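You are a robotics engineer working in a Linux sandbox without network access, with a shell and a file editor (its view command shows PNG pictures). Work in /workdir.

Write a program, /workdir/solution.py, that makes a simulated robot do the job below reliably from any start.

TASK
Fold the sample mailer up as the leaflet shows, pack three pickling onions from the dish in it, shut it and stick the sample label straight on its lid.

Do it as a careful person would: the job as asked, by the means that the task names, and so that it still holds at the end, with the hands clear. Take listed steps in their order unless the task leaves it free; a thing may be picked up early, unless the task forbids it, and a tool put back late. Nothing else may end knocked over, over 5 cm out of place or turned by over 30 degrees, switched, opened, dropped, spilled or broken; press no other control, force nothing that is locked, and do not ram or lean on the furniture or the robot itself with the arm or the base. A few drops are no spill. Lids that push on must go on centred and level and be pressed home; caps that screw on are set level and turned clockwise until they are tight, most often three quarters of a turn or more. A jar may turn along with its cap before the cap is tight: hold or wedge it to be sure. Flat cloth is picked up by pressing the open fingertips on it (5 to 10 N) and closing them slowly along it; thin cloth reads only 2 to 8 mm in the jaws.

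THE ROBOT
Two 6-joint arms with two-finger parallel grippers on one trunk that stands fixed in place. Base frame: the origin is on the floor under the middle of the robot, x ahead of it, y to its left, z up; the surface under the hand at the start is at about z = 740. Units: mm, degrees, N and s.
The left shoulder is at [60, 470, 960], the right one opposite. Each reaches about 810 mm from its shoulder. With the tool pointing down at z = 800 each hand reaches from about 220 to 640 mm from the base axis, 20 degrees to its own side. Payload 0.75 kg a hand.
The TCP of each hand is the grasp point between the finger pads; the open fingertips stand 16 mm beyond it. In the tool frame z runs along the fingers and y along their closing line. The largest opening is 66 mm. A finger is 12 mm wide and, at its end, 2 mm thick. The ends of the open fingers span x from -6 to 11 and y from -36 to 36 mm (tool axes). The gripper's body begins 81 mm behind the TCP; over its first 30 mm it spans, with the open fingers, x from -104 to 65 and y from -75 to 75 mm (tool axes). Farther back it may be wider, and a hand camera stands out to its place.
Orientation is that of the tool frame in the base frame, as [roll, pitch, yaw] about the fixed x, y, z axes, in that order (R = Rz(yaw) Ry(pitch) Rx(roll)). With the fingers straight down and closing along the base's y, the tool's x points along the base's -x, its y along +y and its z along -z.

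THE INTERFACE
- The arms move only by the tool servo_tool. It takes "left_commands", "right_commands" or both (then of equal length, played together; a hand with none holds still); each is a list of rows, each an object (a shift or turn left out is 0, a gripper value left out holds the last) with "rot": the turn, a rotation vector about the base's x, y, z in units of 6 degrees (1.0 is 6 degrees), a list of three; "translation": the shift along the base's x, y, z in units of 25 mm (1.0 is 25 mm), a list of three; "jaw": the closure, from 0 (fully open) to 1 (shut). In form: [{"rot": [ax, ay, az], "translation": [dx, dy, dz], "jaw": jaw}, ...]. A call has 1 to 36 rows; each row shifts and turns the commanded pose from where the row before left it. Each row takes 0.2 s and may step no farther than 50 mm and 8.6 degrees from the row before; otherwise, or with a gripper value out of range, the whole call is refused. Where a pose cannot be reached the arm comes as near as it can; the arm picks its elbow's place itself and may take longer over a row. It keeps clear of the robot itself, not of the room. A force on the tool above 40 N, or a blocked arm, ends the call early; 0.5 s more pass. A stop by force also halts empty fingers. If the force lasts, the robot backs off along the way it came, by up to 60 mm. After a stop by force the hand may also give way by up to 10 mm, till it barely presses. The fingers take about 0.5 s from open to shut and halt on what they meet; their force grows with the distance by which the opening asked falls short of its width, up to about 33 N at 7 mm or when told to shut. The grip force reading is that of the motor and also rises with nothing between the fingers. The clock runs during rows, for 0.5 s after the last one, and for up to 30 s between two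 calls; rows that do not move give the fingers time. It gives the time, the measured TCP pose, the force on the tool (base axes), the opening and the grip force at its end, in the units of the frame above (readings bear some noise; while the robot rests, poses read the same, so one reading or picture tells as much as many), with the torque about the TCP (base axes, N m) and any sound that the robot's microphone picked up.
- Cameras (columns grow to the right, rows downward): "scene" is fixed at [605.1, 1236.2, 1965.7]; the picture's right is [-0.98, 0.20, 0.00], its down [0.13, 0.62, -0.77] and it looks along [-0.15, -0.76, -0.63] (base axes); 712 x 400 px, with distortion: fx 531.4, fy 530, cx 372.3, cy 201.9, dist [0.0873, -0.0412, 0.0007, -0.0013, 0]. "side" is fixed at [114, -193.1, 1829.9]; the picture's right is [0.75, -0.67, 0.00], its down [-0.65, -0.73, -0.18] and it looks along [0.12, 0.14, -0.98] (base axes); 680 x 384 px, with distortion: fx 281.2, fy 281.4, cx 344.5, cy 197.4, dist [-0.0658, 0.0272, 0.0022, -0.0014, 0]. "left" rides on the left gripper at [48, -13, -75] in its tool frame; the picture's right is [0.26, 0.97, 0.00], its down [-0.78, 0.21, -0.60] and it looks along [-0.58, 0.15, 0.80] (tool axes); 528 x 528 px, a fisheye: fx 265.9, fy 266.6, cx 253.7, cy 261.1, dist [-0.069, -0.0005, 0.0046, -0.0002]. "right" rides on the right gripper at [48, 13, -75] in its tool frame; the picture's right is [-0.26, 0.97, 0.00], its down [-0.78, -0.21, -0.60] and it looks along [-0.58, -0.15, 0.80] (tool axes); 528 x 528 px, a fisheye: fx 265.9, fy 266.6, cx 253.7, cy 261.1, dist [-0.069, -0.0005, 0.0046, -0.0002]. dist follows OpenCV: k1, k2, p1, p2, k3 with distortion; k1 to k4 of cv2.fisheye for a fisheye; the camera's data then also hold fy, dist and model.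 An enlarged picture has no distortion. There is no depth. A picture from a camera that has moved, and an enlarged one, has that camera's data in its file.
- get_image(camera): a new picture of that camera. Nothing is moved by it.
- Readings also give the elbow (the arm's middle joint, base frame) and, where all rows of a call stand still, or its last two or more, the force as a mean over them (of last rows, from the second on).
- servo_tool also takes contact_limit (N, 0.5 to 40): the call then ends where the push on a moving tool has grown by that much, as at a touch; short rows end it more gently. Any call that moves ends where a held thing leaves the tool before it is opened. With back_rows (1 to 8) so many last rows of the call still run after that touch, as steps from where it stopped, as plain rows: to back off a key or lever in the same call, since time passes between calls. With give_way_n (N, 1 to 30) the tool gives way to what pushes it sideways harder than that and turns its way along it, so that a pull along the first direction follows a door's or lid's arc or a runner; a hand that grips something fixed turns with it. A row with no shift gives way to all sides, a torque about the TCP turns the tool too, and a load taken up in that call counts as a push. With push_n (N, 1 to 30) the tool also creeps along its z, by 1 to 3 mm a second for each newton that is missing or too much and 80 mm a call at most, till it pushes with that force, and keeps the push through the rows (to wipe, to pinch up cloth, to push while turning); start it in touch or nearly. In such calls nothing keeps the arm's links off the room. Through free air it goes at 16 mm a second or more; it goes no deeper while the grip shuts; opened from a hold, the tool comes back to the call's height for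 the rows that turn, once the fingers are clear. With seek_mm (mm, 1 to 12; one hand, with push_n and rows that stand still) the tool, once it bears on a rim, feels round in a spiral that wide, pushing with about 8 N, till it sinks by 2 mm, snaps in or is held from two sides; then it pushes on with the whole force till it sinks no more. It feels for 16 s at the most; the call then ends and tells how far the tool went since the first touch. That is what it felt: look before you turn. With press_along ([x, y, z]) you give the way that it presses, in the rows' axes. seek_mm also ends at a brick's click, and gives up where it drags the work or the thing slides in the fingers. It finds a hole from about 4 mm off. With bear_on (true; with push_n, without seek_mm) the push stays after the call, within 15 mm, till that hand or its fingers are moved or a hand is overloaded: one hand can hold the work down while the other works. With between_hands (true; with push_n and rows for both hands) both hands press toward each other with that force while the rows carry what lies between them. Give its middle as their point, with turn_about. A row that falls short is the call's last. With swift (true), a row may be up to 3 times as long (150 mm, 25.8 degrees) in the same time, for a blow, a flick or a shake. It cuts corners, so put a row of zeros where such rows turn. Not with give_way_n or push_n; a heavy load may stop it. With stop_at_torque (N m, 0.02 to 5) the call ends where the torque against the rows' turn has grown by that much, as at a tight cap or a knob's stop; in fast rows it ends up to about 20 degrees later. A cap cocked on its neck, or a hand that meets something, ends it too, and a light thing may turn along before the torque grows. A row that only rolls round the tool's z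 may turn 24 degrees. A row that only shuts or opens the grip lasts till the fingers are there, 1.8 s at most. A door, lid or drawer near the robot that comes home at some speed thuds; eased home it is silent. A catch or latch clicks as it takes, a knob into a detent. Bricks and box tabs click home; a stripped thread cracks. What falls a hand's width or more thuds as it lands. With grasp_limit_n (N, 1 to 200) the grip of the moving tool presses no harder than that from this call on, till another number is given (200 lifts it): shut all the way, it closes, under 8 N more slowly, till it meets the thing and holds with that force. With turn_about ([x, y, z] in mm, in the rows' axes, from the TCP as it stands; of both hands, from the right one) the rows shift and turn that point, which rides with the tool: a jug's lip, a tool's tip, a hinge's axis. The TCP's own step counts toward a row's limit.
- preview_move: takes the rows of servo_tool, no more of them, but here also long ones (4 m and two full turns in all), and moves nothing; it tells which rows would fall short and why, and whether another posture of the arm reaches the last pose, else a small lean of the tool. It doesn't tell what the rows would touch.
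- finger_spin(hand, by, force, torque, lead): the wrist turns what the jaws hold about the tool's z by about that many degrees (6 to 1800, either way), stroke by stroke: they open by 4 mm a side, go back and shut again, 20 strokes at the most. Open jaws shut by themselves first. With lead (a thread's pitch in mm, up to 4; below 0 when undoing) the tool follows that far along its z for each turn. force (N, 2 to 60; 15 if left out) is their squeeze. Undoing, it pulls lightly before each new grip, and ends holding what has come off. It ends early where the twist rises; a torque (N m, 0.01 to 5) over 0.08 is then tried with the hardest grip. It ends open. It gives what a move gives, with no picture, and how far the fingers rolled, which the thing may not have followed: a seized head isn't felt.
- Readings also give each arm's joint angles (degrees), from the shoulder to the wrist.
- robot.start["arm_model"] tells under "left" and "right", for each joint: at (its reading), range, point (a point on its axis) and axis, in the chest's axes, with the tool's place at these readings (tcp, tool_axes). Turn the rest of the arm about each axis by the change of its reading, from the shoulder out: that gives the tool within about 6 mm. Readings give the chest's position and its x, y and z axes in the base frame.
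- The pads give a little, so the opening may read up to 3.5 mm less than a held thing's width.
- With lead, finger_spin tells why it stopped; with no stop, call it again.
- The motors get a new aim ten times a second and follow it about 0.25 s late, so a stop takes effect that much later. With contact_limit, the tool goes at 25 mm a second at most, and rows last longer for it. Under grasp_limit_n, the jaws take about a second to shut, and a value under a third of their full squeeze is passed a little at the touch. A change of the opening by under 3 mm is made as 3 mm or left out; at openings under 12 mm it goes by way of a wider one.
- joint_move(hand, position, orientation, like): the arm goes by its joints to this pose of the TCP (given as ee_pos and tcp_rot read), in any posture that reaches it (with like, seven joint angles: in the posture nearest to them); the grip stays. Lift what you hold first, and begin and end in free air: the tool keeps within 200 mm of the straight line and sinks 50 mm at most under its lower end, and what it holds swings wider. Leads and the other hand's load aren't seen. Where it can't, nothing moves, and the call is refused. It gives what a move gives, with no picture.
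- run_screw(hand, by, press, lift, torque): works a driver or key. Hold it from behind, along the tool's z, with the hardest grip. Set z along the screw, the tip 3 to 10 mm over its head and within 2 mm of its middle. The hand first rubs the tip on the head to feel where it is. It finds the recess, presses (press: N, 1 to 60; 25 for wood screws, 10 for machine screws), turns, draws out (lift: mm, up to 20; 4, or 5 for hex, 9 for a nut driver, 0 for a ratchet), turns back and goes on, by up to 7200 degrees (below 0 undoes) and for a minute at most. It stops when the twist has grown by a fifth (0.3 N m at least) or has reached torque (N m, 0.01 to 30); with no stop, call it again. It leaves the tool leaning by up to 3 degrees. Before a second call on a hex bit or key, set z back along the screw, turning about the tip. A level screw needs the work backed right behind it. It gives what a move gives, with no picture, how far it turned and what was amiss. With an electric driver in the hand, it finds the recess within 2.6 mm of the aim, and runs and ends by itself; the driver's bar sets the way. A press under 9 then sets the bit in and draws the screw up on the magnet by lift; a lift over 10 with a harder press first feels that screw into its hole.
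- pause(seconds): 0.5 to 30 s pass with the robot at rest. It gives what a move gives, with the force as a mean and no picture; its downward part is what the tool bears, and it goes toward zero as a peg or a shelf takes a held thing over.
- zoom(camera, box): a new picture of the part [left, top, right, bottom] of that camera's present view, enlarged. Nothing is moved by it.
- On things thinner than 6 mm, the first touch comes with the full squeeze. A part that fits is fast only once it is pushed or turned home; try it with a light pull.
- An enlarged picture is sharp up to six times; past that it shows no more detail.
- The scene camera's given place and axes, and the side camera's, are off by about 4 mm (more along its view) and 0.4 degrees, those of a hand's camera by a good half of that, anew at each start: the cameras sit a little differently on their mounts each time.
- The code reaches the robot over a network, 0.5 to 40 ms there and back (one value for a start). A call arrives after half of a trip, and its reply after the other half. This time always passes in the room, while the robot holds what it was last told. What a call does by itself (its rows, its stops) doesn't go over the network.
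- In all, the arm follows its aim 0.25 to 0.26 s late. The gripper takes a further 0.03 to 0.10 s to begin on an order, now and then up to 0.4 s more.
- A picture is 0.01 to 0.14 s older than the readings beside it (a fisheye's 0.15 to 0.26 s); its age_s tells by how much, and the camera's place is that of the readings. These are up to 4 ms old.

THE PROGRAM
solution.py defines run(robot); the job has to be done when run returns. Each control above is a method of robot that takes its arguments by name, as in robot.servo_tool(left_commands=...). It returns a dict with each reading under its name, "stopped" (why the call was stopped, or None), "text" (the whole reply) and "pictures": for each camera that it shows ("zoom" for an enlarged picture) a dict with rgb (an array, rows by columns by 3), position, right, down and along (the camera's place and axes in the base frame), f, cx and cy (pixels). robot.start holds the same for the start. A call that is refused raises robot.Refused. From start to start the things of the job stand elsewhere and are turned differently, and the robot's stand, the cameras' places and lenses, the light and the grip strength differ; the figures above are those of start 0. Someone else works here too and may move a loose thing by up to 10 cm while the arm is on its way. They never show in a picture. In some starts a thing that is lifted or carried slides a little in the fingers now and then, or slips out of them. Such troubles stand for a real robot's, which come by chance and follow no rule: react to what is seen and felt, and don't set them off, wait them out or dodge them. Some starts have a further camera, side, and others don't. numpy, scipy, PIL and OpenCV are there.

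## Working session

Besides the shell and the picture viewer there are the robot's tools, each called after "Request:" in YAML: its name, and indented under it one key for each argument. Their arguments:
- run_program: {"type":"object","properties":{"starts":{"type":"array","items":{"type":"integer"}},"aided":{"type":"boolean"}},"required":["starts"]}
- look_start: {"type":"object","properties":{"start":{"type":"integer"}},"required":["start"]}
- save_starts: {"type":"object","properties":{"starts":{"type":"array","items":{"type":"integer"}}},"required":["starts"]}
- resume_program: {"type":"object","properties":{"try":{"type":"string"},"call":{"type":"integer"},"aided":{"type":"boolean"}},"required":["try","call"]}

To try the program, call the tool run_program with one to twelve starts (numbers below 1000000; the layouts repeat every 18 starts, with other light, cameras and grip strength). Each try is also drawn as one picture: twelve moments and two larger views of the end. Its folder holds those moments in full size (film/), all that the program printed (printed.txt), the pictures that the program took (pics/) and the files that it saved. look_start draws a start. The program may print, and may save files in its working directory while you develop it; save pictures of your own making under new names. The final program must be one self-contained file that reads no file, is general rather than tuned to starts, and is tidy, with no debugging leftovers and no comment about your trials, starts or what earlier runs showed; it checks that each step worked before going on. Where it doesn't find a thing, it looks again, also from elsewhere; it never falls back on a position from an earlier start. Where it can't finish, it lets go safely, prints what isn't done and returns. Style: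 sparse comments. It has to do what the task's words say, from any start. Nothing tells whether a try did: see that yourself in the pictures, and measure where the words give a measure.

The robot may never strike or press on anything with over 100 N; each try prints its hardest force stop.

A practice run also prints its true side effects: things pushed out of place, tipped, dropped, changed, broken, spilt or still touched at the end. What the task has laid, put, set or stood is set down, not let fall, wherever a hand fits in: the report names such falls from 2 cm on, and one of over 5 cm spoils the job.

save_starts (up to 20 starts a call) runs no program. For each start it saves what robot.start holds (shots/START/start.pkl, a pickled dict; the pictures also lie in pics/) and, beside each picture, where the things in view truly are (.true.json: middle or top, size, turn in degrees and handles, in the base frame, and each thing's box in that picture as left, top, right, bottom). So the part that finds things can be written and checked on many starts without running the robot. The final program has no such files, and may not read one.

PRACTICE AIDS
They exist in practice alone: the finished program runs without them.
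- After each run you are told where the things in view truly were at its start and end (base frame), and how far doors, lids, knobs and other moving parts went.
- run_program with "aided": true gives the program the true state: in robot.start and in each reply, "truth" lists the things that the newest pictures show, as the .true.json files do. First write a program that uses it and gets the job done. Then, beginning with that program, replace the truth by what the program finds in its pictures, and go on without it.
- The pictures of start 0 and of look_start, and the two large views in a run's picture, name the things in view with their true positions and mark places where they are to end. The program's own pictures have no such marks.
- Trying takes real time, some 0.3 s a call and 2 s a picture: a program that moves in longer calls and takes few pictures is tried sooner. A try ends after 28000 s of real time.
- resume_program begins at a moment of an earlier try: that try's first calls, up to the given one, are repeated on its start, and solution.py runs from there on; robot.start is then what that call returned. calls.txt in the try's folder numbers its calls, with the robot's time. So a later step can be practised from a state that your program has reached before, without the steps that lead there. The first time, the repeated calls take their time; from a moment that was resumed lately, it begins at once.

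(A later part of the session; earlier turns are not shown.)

```bash
cd /workdir && cat mk.sh && wc -l src/*.py exp/dev.py exp/e41.py && cat src/a_head.py src/e_arm.py src/f_rig.py
```

```text
#!/bin/bash
cd /workdir; cat src/*.py "$@" > solution.py; cat src/*.py > lib.py; python3 -c "import ast;ast.parse(open('solution.py').read())"
    81 src/a_head.py
    68 src/b_cam.py
    91 src/c_model.py
   254 src/d_fit.py
    81 src/d_things.py
   223 src/e_arm.py
   128 src/f_rig.py
   310 src/g_job.py
   342 src/h_fold.py
   218 src/i_pack.py
   104 src/j_label.py
   197 src/k_run.py
   170 exp/dev.py
    15 exp/e41.py
  2282 total
"""Fold the sample mailer, pack three onions in it, shut it and label it."""
import re
from contextlib import suppress
from functools import partial

import cv2
import numpy as np
from scipy import ndimage
from scipy.optimize import least_squares
from scipy.sparse.csgraph import dijkstra
from scipy.spatial.transform import Rotation, Slerp

TABLE = 740.0
X, Y, Z = np.eye(3)


class Failed(Exception):
    pass


class OutOfReach(Failed):
    pass


class Moved(Failed):
    pass


def vec(*a):
    return np.array(a, float)


def unit(v):
    v = np.asarray(v, float)
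    return v / np.linalg.norm(v)


def turn(axis, degrees):
    return Rotation.from_rotvec(unit(axis) * np.radians(degrees)).as_matrix()


def rotvec(R):
    return np.degrees(Rotation.from_matrix(R).as_rotvec())


def from_rotvec(v):
    return Rotation.from_rotvec(np.radians(v)).as_matrix()


def pose(R=np.eye(3), p=(0, 0, 0)):
    T = np.eye(4)
    T[:3, :3], T[:3, 3] = R, p
    return T


def apply(T, P):
    return np.asarray(P, float) @ T[:3, :3].T + T[:3, 3]


def inv(T):
    return pose(T[:3, :3].T, -T[:3, :3].T @ T[:3, 3])


def wrap(a):
    return (a + 180) % 360 - 180


def sin(a):
    return np.sin(np.radians(a))


def cos(a):
    return np.cos(np.radians(a))


def aim(z, x):
    """Tool axes with the fingers along z and the camera's side toward x."""
    z = unit(z)
    x = unit(x - np.dot(x, z) * z)
    return np.column_stack([x, np.cross(z, x), z])


JOINTS = (0, 1, 3, 4, 5, 6)
STIFFNESS = vec(1.3, 4.0, 4.5, 0.7, 2.6, 0.15)  # N m a degree


class FixedCamera:
    """A room camera's error of place and aim."""

    def __init__(self):
        self.errors, self.white = np.zeros(6), None
        self.spread = np.diag(np.repeat([5.0, 0.4], 3) ** 2)

    def state(self):
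        return None

    def camera(self, given, state):
        T = shifted(given, self.errors)
        return T, T[:3, 3], np.eye(6)


class Hand:
    """One arm: its readings, its last command, and the model of where it truly is."""

    def __init__(self, name, start):
        self.name, self.side = name, 1 if name == "left" else -1
        model = start["arm_model"][name]
        chest = vec(*start["chest position"])
        self.at = np.array(model["at"])[list(JOINTS)]
        self.range = np.array(model["range"])[list(JOINTS)]
        self.points = np.array(model["point"])[list(JOINTS)] + chest
        self.axes = np.array([unit(model["axis"][j]) for j in JOINTS])
        axes = Rotation.from_matrix(np.array(model["tool_axes"]).T).as_matrix()
        self.home = pose(axes, model["tcp"] + chest)
        self.update(start)
        self.jaw = 0.0
        # A joint rests short of its command: by its play in the way it last went, and by its sag.
        self.lag = vec(0.18, 0.7, 0.4, 0.16, 0.18, 0.12, 0.66, 0.53, 0.38, 0.38, 0.2, 0.7, 0.4)
        self.lag_spread = np.diag(np.r_[np.zeros(6), 0.03 + 0.12 * self.lag] ** 2)
        self.restart()
        # Joint offsets, then the shift and turn of the camera on its mount.
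        self.errors, self.white = np.zeros(12), None
        self.spread = np.diag(vec(0.6, 0.8, 0.8, 2.5, 2.5, 3.5, 2.5, 2.5, 2.5, 0.25, 0.25, 0.25) ** 2)
        self.local = np.zeros(6)

    def update(self, reply):
        n = self.name
        R = Rotation.from_euler("xyz", reply[n + "_tcp_rot"], degrees=True).as_matrix()
        self.read = pose(R, reply[n + "_ee_pos"])
        self.q = np.array(reply[n + "_joint angles"], float)[list(JOINTS)]
        self.force = vec(*reply[n + "_ft_force"])
        self.width = reply[n + "_gripper_width"]

    def restart(self):
        """At the start and after a stop, the command is the one that keeps the arm where it is."""
        self.goal, self.bend, self.lean, self.push = self.q.copy(), np.zeros(6), np.zeros(6), np.zeros(3)
        self.command = self.chain(self.q + self.lag_terms(self.q) @ self.lag)[0]
        self.lag_spread[:6, :6] += np.diag([2, 2, 3, 0.8, 0.5, 0.2]) ** 2

    def step(self, q, jaw, push):
        """The servo row that brings the arm to these joint angles, pushing with that force."""
        bend = self.deflection(q, push)
        self.lean = np.clip(self.lean + (q + bend - self.goal - self.bend) / 0.15, -1, 1)
        self.goal, self.bend, self.jaw, self.push = q, bend, jaw, push
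        d = difference(self.chain(q + bend + self.lag_terms(q) @ self.lag)[0], self.command)
        d /= max(1, np.linalg.norm(d[:3]) / 49, np.linalg.norm(d[3:]) / 8.5)
        self.command = shifted(self.command, d)
        return {"translation": (d[:3] / 25).tolist(), "rot": (d[3:] / 6).tolist(), "jaw": float(jaw)}

    def lag_terms(self, q):
        T, axes, points = self.chain(q)
        weight = T[:3, 3] - 120 * T[:3, 2]
        levers = ((1, (weight - points[1]) / 400), (2, (weight - points[2]) / 300),
                  (1, (points[2] - points[1]) / 300), (3, T[:3, 2]), (4, T[:3, 2]))
        A = np.hstack([np.diag(self.lean), np.zeros((6, 7))])
        for k, (j, lever) in enumerate(levers):
            A[j, 6 + k] = axes[j] @ np.cross(lever, Z)
        for j in (1, 2):
            A[j, 10 + j] = self.lean[j] * (abs(A[j, 5 + j]) - 1)
        return A

    def learn_lag(self, drift):
        """Refines the lag, and where the command really lies, from a hand at rest in free air."""
        J, P = self.jacobian(self.q)[1], self.lag_spread
        P[:3, :3] += np.eye(3) * drift ** 2
        H = np.hstack([-np.eye(6), J @ self.lag_terms(self.q)])
        H[3:, 3:6] = -self.read[:3, :3]
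        noise = J @ np.diag((0.25 + self.lag[:6] * (1 - np.abs(self.lean))) ** 2) @ J.T + 0.01 * np.eye(6)
        gain = P @ H.T @ np.linalg.inv(H @ P @ H.T + noise)
        step = gain @ (difference(self.command, self.read) - H[:, 6:] @ self.lag)
        self.lag_spread = P - gain @ H @ P
        self.lag = self.lag + step[6:]
        self.command = shifted(self.command, np.r_[step[:3], self.read[:3, :3] @ step[3:6]])

    def chain(self, q):
        """Tool pose, and each joint's axis and point, at these joint angles."""
        T, axes, points = np.eye(4), [], []
        turns = Rotation.from_rotvec(self.axes * np.radians(q - self.at)[:, None]).as_matrix()
        for R, a, p in zip(turns, self.axes, self.points):
            axes.append(T[:3, :3] @ a)
            points.append(apply(T, p))
            T = T @ pose(R, p - R @ p)
        return T @ self.home, np.array(axes), np.array(points)

    def jacobian(self, q):
        T, axes, points = self.chain(q)
        return T, np.vstack([np.radians(np.cross(axes, T[:3, 3] - points)).T, axes.T])

    def state(self):
        return self.q.copy(), self.read.copy()

    def corrected(self, q, read):
        return self.chain(q + self.errors[:6])[0] @ inv(self.chain(q)[0]) @ read

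    def camera(self, given, state):
        """True camera pose, the TCP, and how both change with each calibration error."""
        tool = self.corrected(*state)
        T = tool @ shifted(np.eye(4), self.errors[6:]) @ inv(state[1]) @ given
        J = self.jacobian(state[0] + self.errors[:6])[1]
        return T, tool[:3, 3], np.hstack([J, np.kron(np.eye(2), tool[:3, :3])])

    @property
    def T(self):
        """Where the tool truly is."""
        return shifted(self.corrected(self.q, self.read), self.local)

    @property
    def aimed(self):
        """Where the tool is meant to be."""
        return shifted(self.chain(self.goal + self.errors[:6])[0], self.local)

    def deflection(self, q, force):
        return np.degrees(self.jacobian(q)[1][:3].T @ force) / 1000 / STIFFNESS

    def solve(self, target, q, offset=0.0):
        """Joint angles near q that give this pose, and by how much they miss it."""
        scale = vec(1, 1, 1, 3, 3, 3)
        for _ in range(30):
            T, J = self.jacobian(q)
            e = difference(target, T) * scale
            if np.abs(e).max() < 0.05:
                break
            J = J * scale[:, None]
            step = np.linalg.solve(J.T @ J + 0.01 * np.eye(6), J.T @ e)
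            q = np.clip(q + step / max(1, np.abs(step).max() / 15), *(self.range.T + [[3], [-3]] + offset))
        return q, np.abs(e).max()

    def posture(self, target):
        """Joint angles for a pose, with the elbow up and the wrist bent down."""
        for roll in (0, 110, -110):
            q, miss = self.solve(shifted(target, -self.local), vec(40, 20, 80, 0, 70, roll), self.errors[:6])
            if miss < 1.5 and q[4] > 0:
                return q - self.errors[:6]
        raise OutOfReach(f"the {self.name} hand can't reach {np.round(target[:3, 3])}")

    def rows_between(self, a, b):
        poses = [self.chain(q)[0] for q in np.linspace(a, b, 7)]
        d = np.array([difference(A, B) for A, B in zip(poses, poses[1:])]) * 6
        return int(max(*np.linalg.norm(d[:, :3], axis=1) / 32, *np.linalg.norm(d[:, 3:], axis=1) / 7.5)) + 1

    def route(self, end, jaw, things):
        """Postures by way of which the gripper gets to `end` well clear of these points."""
        def room(q):
            return clearance(self.chain(q + self.errors[:6])[0], min(jaw, self.jaw), things)

        nodes = [self.goal, end]
        stops = [self.posture(pose(aim(-Z, -X), vec(1, self.side, 1) * at))[:3]
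                 for at in ((330, 260, 900), (290, 150, 900), (330, 330, 980), (300, 60, 960), (420, 300, 900))]
        for q in nodes[:2]:
            T = self.chain(q)[0]
            aside = [self.solve(shifted(T, d), q) for d in (45 * Z, 100 * Z, -60 * T[:3, 2], 70 * self.side * Y)]
            nodes += [p for p, miss in aside if miss < 1.5] + [np.r_[stop, q[3:]] for stop in stops]
        need = [min(25, room(q) - 2) for q in nodes[:2]] + [25] * len(nodes)
        cost = np.array([[3 + np.abs((a - b) * (1, 1, 1, 0.5, 0.5, 0.5)).max() for b in nodes] for a in nodes])
        checked = set()
        while True:
            towards, path = dijkstra(cost, indices=1, return_predecessors=True)[1], [0]
            while path[-1] != 1:
                path.append(towards[path[-1]])
            legs = {(min(leg), max(leg)) for leg in zip(path, path[1:])} - checked
            if not legs:
                return [nodes[k] for k in path[1:]]
            for i, j in legs:
                least = min(room(q) for q in np.linspace(nodes[i], nodes[j], 2 * self.rows_between(nodes[i], nodes[j]) + 1))
                cost[i, j] = cost[j, i] = cost[i, j] + 3 * max(0, min(need[i], need[j]) - least) ** 2 + 1e4 * (least <= 0)
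            checked |= legs


def hull(jaw):
    """The gripper as boxes in its tool frame: rail, camera, motor, wrist and three parts of the fingers."""
    half = 33 * (1 - jaw)
    return np.array([[(-25, -77, -112), (25, 77, -82)], [(40, -25, -100), (65, 25, -75)],
                     [(-104, -27, -150), (-30, 27, -105)], [(-35, -35, -235), (35, 35, -112)],
                     [(-27, -half - 38, -82), (31, half + 38, -45)], [(-20, -half - 25, -45), (24, half + 25, -15)],
                     [(-12, -half - 13, -15), (16, half + 13, 16)]], float)


def box_points(low, high, step=22):
    axes = [np.linspace(a, b, int((b - a) / step) + 2) for a, b in zip(low, high)]
    grid = np.stack(np.meshgrid(*axes), -1).reshape(-1, 3)
    return grid[np.any((grid == low) | (grid == high), 1)]


def clearance(T, jaw, points):
    """How near a gripper at this pose comes to the points or the table."""
    boxes = hull(jaw)
    q = apply(inv(T), points[np.linalg.norm(points - apply(T, -100 * Z), axis=1) < 200])[:, None]
    gaps = np.linalg.norm(np.maximum(np.maximum(boxes[:, 0] - q, q - boxes[:, 1]), 0), axis=2)
    return min(gaps.min(initial=50), T[2, 3] + (boxes * T[2, :3]).min(1).sum(1).min() - TABLE)


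def difference(A, B):
    return np.r_[A[:3, 3] - B[:3, 3], rotvec(A[:3, :3] @ B[:3, :3].T)]


def shifted(T, d):
    d = np.asarray(d, float)
    R = T[:3, :3] if len(d) == 3 else from_rotvec(d[3:]) @ T[:3, :3]
    return pose(R, T[:3, 3] + d[:3])


def between(A, B, t):
    return shifted(A, difference(B, A) * t)


class Rig:
    """Both arms and the cameras; poses given to it are true ones in the base frame."""

    def __init__(self, robot):
        self.robot = robot
        self.left, self.right = Hand("left", robot.start), Hand("right", robot.start)
        self.hands = (self.left, self.right)
        self.fixed = {n: View(p) for n, p in robot.start["pictures"].items() if n not in ("left", "right")}
        self.sources = {"left": self.left, "right": self.right, **{name: FixedCamera() for name in self.fixed}}
        self.reply, self.clicks = robot.start, 0

    def take(self, reply):
        self.reply = reply
        heard(reply)
        self.clicks += str(reply.get("heard")).count("click")
        for hand in self.hands:
            hand.update(reply)
        return reply

    def wait(self, seconds=0.5):
        self.take(self.robot.pause(seconds=seconds))

    def shot(self, camera, box=None):
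        if box is None:
            picture = seen(self.robot.get_image(camera=camera))["pictures"][camera]
        else:
            picture = seen(self.robot.zoom(camera=camera, box=[int(b) for b in box]))["pictures"]["zoom"]
        source = self.sources[camera]
        return Shot(picture, source, (0.8, 0.2) if source in self.hands else (0.3, 0.02))

    def close_ups(self, points, margin):
        """What each room camera shows of these points and that many mm around them."""
        shots = []
        for name, view in self.fixed.items():
            uv, size = view.project(points), view.rgb.shape[1::-1]
            pad = margin * view.f[0] / np.linalg.norm(points.mean(0) - view.T[:3, 3])
            low, high = np.clip([uv.min(0) - pad, uv.max(0) + pad], 0, size)
            if min(high - low) > 20:
                shots.append(self.shot(name, [*low, *high]))
        return shots

    def reaches(self, hand, T):
        """Whether the arm can go to a pose nearby without meeting the robot's body."""
        d = difference(T, hand.T)
        row = {"translation": (d[:3] / 25).tolist(), "rot": (d[3:] / 6).tolist()}
        return "fall short" not in self.robot.preview_move(**{hand.name + "_commands": [row]})["text"]

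    def plan(self, paths, speed, spin):
        """Joint angles, jaw values and pushes, row by row, for paths played in step."""
        rows = {hand: [] for hand in paths}
        q = {h: h.goal + h.errors[:6] for h in paths}
        here = {h: (h.aimed, h.jaw, h.push) for h in paths}
        for k in range(max(len(path) for path in paths.values())):
            goal = {}
            for hand, path in paths.items():
                step = path[min(k, len(path) - 1)]
                step = step if isinstance(step, tuple) else (step,)
                goal[hand] = [old if new is None else new for new, old in zip(step + (None, None), here[hand])]
            count = 1
            for hand in paths:
                d = difference(goal[hand][0], here[hand][0])
                count = max(count, np.linalg.norm(d[:3]) / speed, np.linalg.norm(d[3:]) / spin,
                            np.linalg.norm(goal[hand][2] - here[hand][2]) / 4)
            count = int(np.ceil(count - 1e-3))
            for hand in paths:
                (A, _, a), (B, jaw, b) = here[hand], goal[hand]
                for t in np.arange(1, count + 1) / count:
                    target = shifted(between(A, B, t), -hand.local)
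                    q[hand], miss = hand.solve(target, q[hand], hand.errors[:6])
                    if miss > 1.5:
                        raise OutOfReach(f"the {hand.name} hand can't reach {np.round(target[:3, 3])} ({np.round(q[hand])})")
                    rows[hand].append((q[hand] - hand.errors[:6], jaw, a + (b - a) * t))
            here = goal
        return rows

    def play(self, rows, **options):
        while count := min(36, len(next(iter(rows.values())))):
            commands = {hand.name + "_commands": [hand.step(*row) for row in path[:count]] for hand, path in rows.items()}
            stopped = self.take(self.robot.servo_tool(**commands, **options))["stopped"]
            if short := [hand for hand in rows if f"{hand.name} hand out of reach" in self.reply["text"]]:
                for hand in rows:
                    hand.restart()
                raise OutOfReach(f"the {short[0].name} hand fell short")
            if stopped:
                log("STOP", stopped[:70])
                rows = {h: rows.get(h) or [(h.goal, h.jaw, h.push)] * len(next(iter(rows.values()))) for h in self.hands}
                for hand in self.hands:
                    hand.restart()
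                row = re.search(r"row (\d+).*held thing", stopped)
                if not row:
                    return stopped
                count = int(row[1]) - 1 if int(row[1]) > 1 else 0
            rows = {hand: path[count:] for hand, path in rows.items()}
        return None

    def move(self, paths, speed=30, spin=7, **options):
        """paths: hand -> poses, or (pose, jaw, push) with None for no change. Tells why it was stopped, if it was."""
        holders = {h: h.push for h in self.hands if h not in paths and h.push.any()}
        stopped = self.play(self.plan(paths, speed, spin), **options)
        if stopped and holders:
            self.play(self.plan({h: [(h.aimed, None, 0.7 * push)] for h, push in holders.items()}, speed, spin))
        return stopped

    def swing(self, hand, postures, jaw):
        """Takes a hand through these joint angles, so that the wrist rolls the way it can."""
        rows = [(q, jaw, np.zeros(3)) for a, b in zip([hand.goal] + postures, postures)
                for q in np.linspace(a, b, hand.rows_between(a, b) + 1)[1:]]
        if stopped := self.play({hand: rows}):
            raise Failed(f"a hand met something on its way: {stopped}")

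    def fly(self, paths, speed=30, spin=7, within=None):
        """A move through free air; with a tolerance, the hands are then trimmed to it."""
        rows = self.plan(paths, speed, spin)
        stopped = self.play({hand: path + path[-1:] for hand, path in rows.items()})
        for attempt in range(5):
            if stopped:
                raise Failed(f"a hand met something on its way: {stopped}")
            for hand in rows:
                hand.learn_lag(0.2 if attempt == 0 else 1.0)
            rows = {h: [(h.goal, h.jaw, h.push)] * 2 for h in rows
                    if within and attempt < 4 and np.linalg.norm(difference(h.aimed, h.T)[:3]) > within}
            if not rows:
                return
            for hand in rows:
                off = hand.goal - hand.q
                hand.lean = np.where(np.abs(off) > 0.12, np.sign(off), hand.lean)
            stopped = self.play(rows)
```

```bash
cd /workdir && cat src/g_job.py
```

```text
BOUNDS = np.vstack([box_points((110, -560, 805), (175, 560, 850)), box_points((620, -200, 740), (640, 200, 950))])

# For each stage: the mailer's x, the y within the arms' reach, and the room (from v, to v, width) to its left and right.
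ROOM = {
    "back": (295, (-65, 55), [(-65, 65, 242)], [(-65, 65, 250), (100, 300, 305)]),
    "front": (380, (-65, 50), [(-65, 65, 242)], [(-160, -40, 297), (-50, 150, 280)]),
    "earsL": (380, (-70, 50), [(-150, 100, 250)], [(-65, 65, 245)]),
    "earsR": (380, (-65, 50), [(-65, 65, 242)], [(-120, 100, 292)]),
    "sideL": (380, (-70, 35), [(-65, 65, 260)], [(-65, 65, 245)]),
    "sideR": (385, (0, 90), [(-65, 65, 160)], [(-65, 65, 330)]),
    "box": (372, (-42, -26), [], []),
    "shut": (380, (-44, -24), [], []),
}


def lean(degrees, heading=0.0):
    """The way from the fingertips to the wrist: tilted from upright toward u, turned by heading toward v."""
    return vec(sin(degrees) * cos(heading), sin(degrees) * sin(heading), cos(degrees))


def facing(degrees, heading, roll):
    """The camera's side of a leaning hand: toward the robot at no heading and roll, upward at a roll of 90."""
    level = vec(sin(heading), -cos(heading), 0)
    return level * cos(roll) + np.cross(level, lean(degrees, heading)) * sin(roll)


class Bench:
    """Moves given in the mailer's frame. side is 1 for the right hand and -1 for the left, which mirrors u."""

    def __init__(self, rig, mailer):
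        self.rig, self.mailer, self.around, self.slack, self.fast = rig, mailer, {}, 1.0, set()

    def hand(self, side):
        return self.rig.right if side > 0 else self.rig.left

    def along(self, side, v):
        return self.mailer.T[:3, :3] @ (vec(side, 1, 1) * v)

    def tool(self, side, at, back, camera=-Y, finger=None, gap=66.0):
        """Tool pose with the shut fingertips at a point, or the tip of the finger that lies toward `finger`."""
        R = aim(-self.along(side, back), self.along(side, camera))
        tip = vec(2, 0, 16)
        if finger is not None:
            tip[1] = np.sign(R[:, 1] @ self.along(side, finger)) * (gap / 2 + 0.5)
        return pose(R, apply(self.mailer.T, vec(side, 1, 1) * at) - R @ tip)

    def above(self, T, height):
        return shifted(T, (0, 0, max(0.0, TABLE + height - T[2, 3])))

    def rise(self, hands, height):
        paths = {h: [(self.above(h.aimed, height), None, np.zeros(3))] for h in hands if h.aimed[2, 3] < TABLE + height - 2}
        if paths:
            self.rig.fly(paths)

    def things(self, hand):
        """Points on all that a hand has to keep clear of."""
        frames, other = self.mailer.frames(), self.hand(hand.side)
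        card = [apply(F, np.vstack([P, EDGE_AT[EDGE_PANEL == k][::2]])) for k, (F, P) in enumerate(zip(frames, PANEL_GRID))]
        gripper = [apply(other.T, box_points(*box)) for box in hull(other.jaw)]
        return np.vstack(card + gripper + [BOUNDS] + list(self.around.values()))

    def cross(self, hand, T, jaw):
        self.rig.swing(hand, hand.route(hand.posture(T), jaw, self.things(hand)), jaw)

    def park(self, *sides, height=100):
        """Takes hands to their own sides of the mailer, from where their cameras see it."""
        self.rise([self.hand(side) for side in sides], height)
        for side in sides:
            mirror = vec(1, -side, 1)
            at = vec(np.clip(self.mailer.place[0] + 20, 385, 420), np.clip(220 - side * self.mailer.place[1], 140, 300), TABLE + 154)
            self.cross(self.hand(side), pose(aim(-lean(50, 90) * mirror, facing(50, 90, 115) * mirror), at * mirror), self.hand(side).jaw)

    def travel(self, goals, height=60, within=1.5):
        """Each hand rises, crosses over at that height or more, and comes down to its (pose, jaw)."""
        self.rise(goals, height)
        for hand, (T, jaw) in goals.items():
            self.cross(hand, self.above(T, height), jaw)
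        self.rig.fly({h: [T] for h, (T, _) in goals.items()}, within=within)

    def go(self, side, T, jaw, height=60):
        self.travel({self.hand(side): (T, jaw)}, height)

    def work(self, paths, **options):
        """A move against the card that must not jam."""
        if stopped := self.rig.move(paths, **options):
            raise Failed(f"a hand jammed on the card: {stopped}")

    def expect(self, **angles):
        self.mailer.angles.update(angles)

    def fasten(self, *names):
        """These creases are now held square, and need not be looked for any more."""
        self.expect(**dict.fromkeys(names, 89.5))
        self.fast.update(names)

    def angle(self, *names):
        return min(self.mailer.angles[name] for name in names)

    def views(self):
        rig, frames = self.rig, self.mailer.frames()
        points = np.vstack([apply(F, P[::4]) for F, P in zip(frames, PANEL_GRID) if len(P)])
        return rig.close_ups(points, 70) + [rig.shot(hand.name) for hand in rig.hands]

    def look(self, **ranges):
        """Finds the mailer anew, with the named creases anywhere in their ranges. Tells how far it has moved."""
        before, shots = self.mailer, self.views()
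        ranges = {name: ends for name, ends in ranges.items() if name not in self.fast}
        free = {name: 3.0 for name, angle in before.angles.items() if abs(angle) > 0.5 and name not in self.fast}
        free.update({name: 8.0 for name in ranges})

        def fitted(guess):
            for shot in shots:
                shot.place()
            return fit(guess, shots, (8, 8, 4), free, (16, 9, 5, 3, 3))

        found = fitted(before)
        elsewhere = search(before, shots, 120, np.arange(-30, 31, 10))
        if np.abs((elsewhere.place - found.place) * (1, 1, 3)).max() > 14:
            found = max([(agreement(m, shots), k, m) for k, m in enumerate(fitted(g) for g in (elsewhere, before))])[2]
        for name, (low, high) in ranges.items():
            guesses = [Mailer(*found.place, {**found.angles, name: a}) for a in np.arange(low, high + 1, 7.0)]
            guess = max(guesses + [found], key=lambda m: agreement(m, shots, 4) + 8 * (m is found))
            if abs(guess.angles[name] - found.angles[name]) > 7:
                found = fitted(guess)
        self.mailer = found
        looked(self, shots, ranges)
        return np.abs((found.place - before.place) * (1, 1, 2)).max()

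    def confirm(self):
        """A last look before a hand takes hold of the loose mailer."""
        if self.look() > 12:
            raise Moved("the mailer has been moved")

    def touch(self, goals, force, gap=6):
        """Lowers each hand from over its pose till it presses on what lies there. Tells how much higher that is."""
        rig = self.rig
        rig.move({h: [shifted(T, (0, 0, gap))] * 2 for h, T in goals.items()}, speed=6)
        heights = {h: [h.T[2, 3] - T[2, 3]] for h, T in goals.items()}
        for h in goals:
            h.command = shifted(h.command, (0, 0, np.clip(heights[h][0] - gap, -6, 3)))
        moving = list(goals)
        for height in [*np.arange(gap - 4.5, 2, -4), *np.arange(1.5, -14, -2)]:
            rig.move({h: [shifted(goals[h], (0, 0, height))] for h in moving}, speed=4)
            for h in moving:
                heights[h].append(h.T[2, 3] - goals[h][2, 3])
            moving = [h for h in moving if heights[h][-1] < height + 2.6 or heights[h][-2] > heights[h][-1] + 0.7]
            if not moving:
                break
        else:
            for h in moving:
                h.local[2] = 0
            raise Failed("a hand felt no surface under it")
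        for h, T in goals.items():
            log("   touch", h.name, np.array(heights[h]), "xy", (h.T - T)[:2, 3], h.force)
        sunk = self.press({h: shifted(T, (0, 0, heights[h][-1])) for h, T in goals.items()}, force)
        return [heights[h][-1] - sunk[h] for h in goals]

    def press(self, goals, force):
        """Pushes down with that force, short of the robot's force stop, following what gives. Tells how far it gave."""
        sunk, pressing, push = dict.fromkeys(goals, 0.0), list(goals), min(force, 10)
        for _ in range(8):
            self.rig.move({h: [(shifted(goals[h], -sunk[h] * Z), None, -push * Z)] for h in pressing})
            gave = {h: goals[h][2, 3] - sunk[h] - h.T[2, 3] for h in pressing}
            log("   touch press", push, [(h.force, round(gave[h], 1)) for h in pressing])
            pressing = [h for h in pressing if (push < force or gave[h] > 1.5) and np.linalg.norm(h.force) < 24]
            if not pressing:
                break
            for h in pressing:
                sunk[h] += max(gave[h] - 0.8, 0)
            push = min(force, push + 4)
        return sunk

    def land(self, goals, force, gap=6):
        """A touch at a known level, which also corrects the hands' height, unless they have met something else."""
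        for hand, height in zip(goals, self.touch(goals, force, gap)):
            if abs(hand.local[2] - height) < 7:
                hand.local[2] -= height

    def hold(self, side, at, back, camera=-Y, height=60, force=18, gap=6):
        """Presses the card on the table with one hand's shut fingertips."""
        hand, T = self.hand(side), self.tool(side, vec(*at, CARD + 1), back, camera)
        self.go(side, shifted(T, (0, 0, gap + 16)), 1, height)
        if gap < 10:
            self.confirm()
        self.land({hand: T}, force, gap)

    def lift_off(self, *sides):
        hands = [self.hand(side) for side in sides]
        self.rig.move({h: [(shifted(h.aimed, (0, 0, 15)), None, np.zeros(3))] for h in hands}, speed=8)

    def drag(self, place, point):
        """Slides the card to a place under both hands' fingertips."""
        def tools():
            R = self.mailer.T[:3, :3].T
            return {self.hand(s): self.tool(s, vec(*point), R @ lean(25, -90 * s) * (s, 1, 1), R @ -X * (s, 1, 1)) for s in (1, -1)}

        self.travel({h: (shifted(T, (0, 0, 22)), 1) for h, T in tools().items()})
        self.confirm()
        self.land(tools(), 9)
        first, paths = self.mailer.place, {h: [] for h in self.rig.hands}
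        last = tools()
        for t in np.linspace(0.2, 1, 5):
            self.mailer.place = first + (place - first) * t * 1.2
            for h, T in tools().items():
                paths[h].append((T, None, -9 * Z + 3 * unit(T[:3, 3] - last[h][:3, 3] + 1e-6)))
            last = tools()
        self.mailer.place = place
        self.rig.move(paths, speed=16, spin=5)
        self.lift_off(1, -1)

    def lane(self, stage):
        """The place for a stage between the dish and the feeder, and how far off it the mailer may be."""
        x, reach, left, right = ROOM[stage]

        def free(name, side, bands):
            P = self.around[name]
            return min([(side * P[(P[:, 0] > x + a) & (P[:, 0] < x + b), 1]).min(initial=900) - width for a, b, width in bands], default=900)

        low, high = np.clip([-free("feeder", -1, right), free("dish", 1, left)], *reach)
        y = (low + high) / 2 if low < high else 0.75 * low + 0.25 * high
        return vec(x, y, -90), vec(8, max(5, (high - low) / 2), 4)

    def bring(self, stage, slack=1):
        """Slides the mailer to where there is room for a stage."""
        for tried in range(6):
            place, within = self.lane(stage)
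            log("bring", stage, place, within)
            if np.all(np.abs(self.mailer.place - place) <= within * (slack * self.slack + 0.2 * tried)):
                return
            if self.angle("lid") > 80:
                self.drag(place, (60, 0, 68))
            elif self.clicked:
                side = 1 if 1 in self.clicked and self.mailer.place[1] < -45 else -1
                self.carry(side, place)
                self.let_go(side)
            else:
                self.drag(place, (112, 88, 4) if self.angle("back") < 10 else (150, -5, 4))
            self.park(1, -1, height=70)
            self.look()
        raise Failed("the mailer won't slide to where it can be worked on")

    def scoop(self, side, hinge, out, length, angle, force, camera=-Y, height=60):
        """Bends a flat flap up: one fingertip bears on its edge and carries it by friction. Tells if it held."""
        rig, hand, out = self.rig, self.hand(side), vec(*out, 0)
        back = out * sin(8) + Z * cos(8)

        def at(r, a, rise=0.0):
            return self.tool(side, vec(*hinge, 0.3 + rise) + r * (out * cos(a) + Z * sin(a)), back, camera, out)

        def push(a):
            return self.along(side, -0.85 * force * (out * cos(a) + Z * sin(a)))

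        self.go(side, at(length + 5, 0, 22), 0, height)
        self.land({hand: at(length + 5, 0)}, 4)
        rig.move({hand: [(at(length, 0), None, push(0) - 4 * Z)]}, speed=3)
        where(self,hand,'edge',at(length,0))
        rig.move({hand: [(hand.aimed, 1, push(0) - down * Z) for down in np.repeat((3, 2, 1, 0), 3)]}, grasp_limit_n=force)
        where(self,hand,'seat',at(length,0))
        rig.move({hand: [(at(length, a), None, push(a)) for a in (6, 12, 18, 24, 30)]}, speed=3)
        lifted = hand.width
        rig.wait(1.2)
        held = hand.width > max(30, lifted - 7)
        where(self,hand,'top %d %s'%(lifted,held),at(length,30))
        angle = angle if held else 30
        if angle > 30:
            rig.move({hand: [(at(length, a), None, 0.55 * push(a)) for a in np.linspace(30, angle, 5)]}, speed=3, grasp_limit_n=0.55 * force)
            where(self,hand,'top')
        rig.move({hand: [(at(length + 6, angle), 0, np.zeros(3)), at(length + 16, angle)]}, speed=4, grasp_limit_n=200)
        return held


def calibrate(rig):
    """Finds the flat blank and, by viewing it from many sides, the errors of the arms and the cameras."""
    def stand(at, z=-Z, x=-X):
        rig.fly({h: [pose(aim(vec(1, h.side, 1) * z, vec(1, h.side, 1) * x), vec(1, h.side, 1) * at)] for h in rig.hands})
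        return [rig.shot(h.name) for h in rig.hands]

    def overview():
        return rig.close_ups(np.mgrid[150:601:450, -300:301:600, TABLE:TABLE + 1].reshape(3, -1).T, 0)

    wide = stand((330, 350, 960)) + [rig.shot(name) for name in rig.fixed]
    for shot in wide:
        shot.source.white = shot.table_colour()
    after = overview()
    for _ in range(3):
        shots = list(before := after)
        for at, z, x in (((330, 130, 900), (0, 0, -1), (-1, 0, 0)), ((330, 130, 860), (0, -0.2, -1), (0, 1, 0)),
                         ((330, 130, 840), (0, -0.6, -1), (1, 0.8, 0)), ((330, 130, 860), (0, -0.2, -1), (0, 1, 0)),
                         ((300, 130, 860), (-0.3, -0.5, -1), (-1, 0, 0)), ((300, 130, 860), (0.4, 0, -1), (-1, -1, 0))):
            shots += stand(at, z, x)
        stand((330, 350, 960))
        after = overview()
        changed = sum(np.sum((a.card > 0.8) & (b.clear > 0.8)) for a, b in zip(before, after)) / sum(a.card.sum() for a in before)
        log("changed %.4f" % changed)
        if changed < 0.01:
            break
    mailer = search(Mailer(300, 0, -90), shots, 180, np.arange(-180, 180, 10))
    spreads = {source: source.spread for source in rig.sources.values()}
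    for reaches in ((40, 30, 20, 10, 5, 3), (6, 3, 3)):
        for source, spread in spreads.items():
            source.spread = spread
        for shot in shots:
            shot.place()
        mailer = fit(mailer, shots, (15, 15, 6), reaches=reaches, learn=True)
    log('calib', mailer.place, mailer.support, mailer.cost, FRESH.get('at'), rig.left.errors, rig.right.errors)
    if mailer.support < 300:
        raise Failed("the flat mailer is not to be seen")
    return mailer
```

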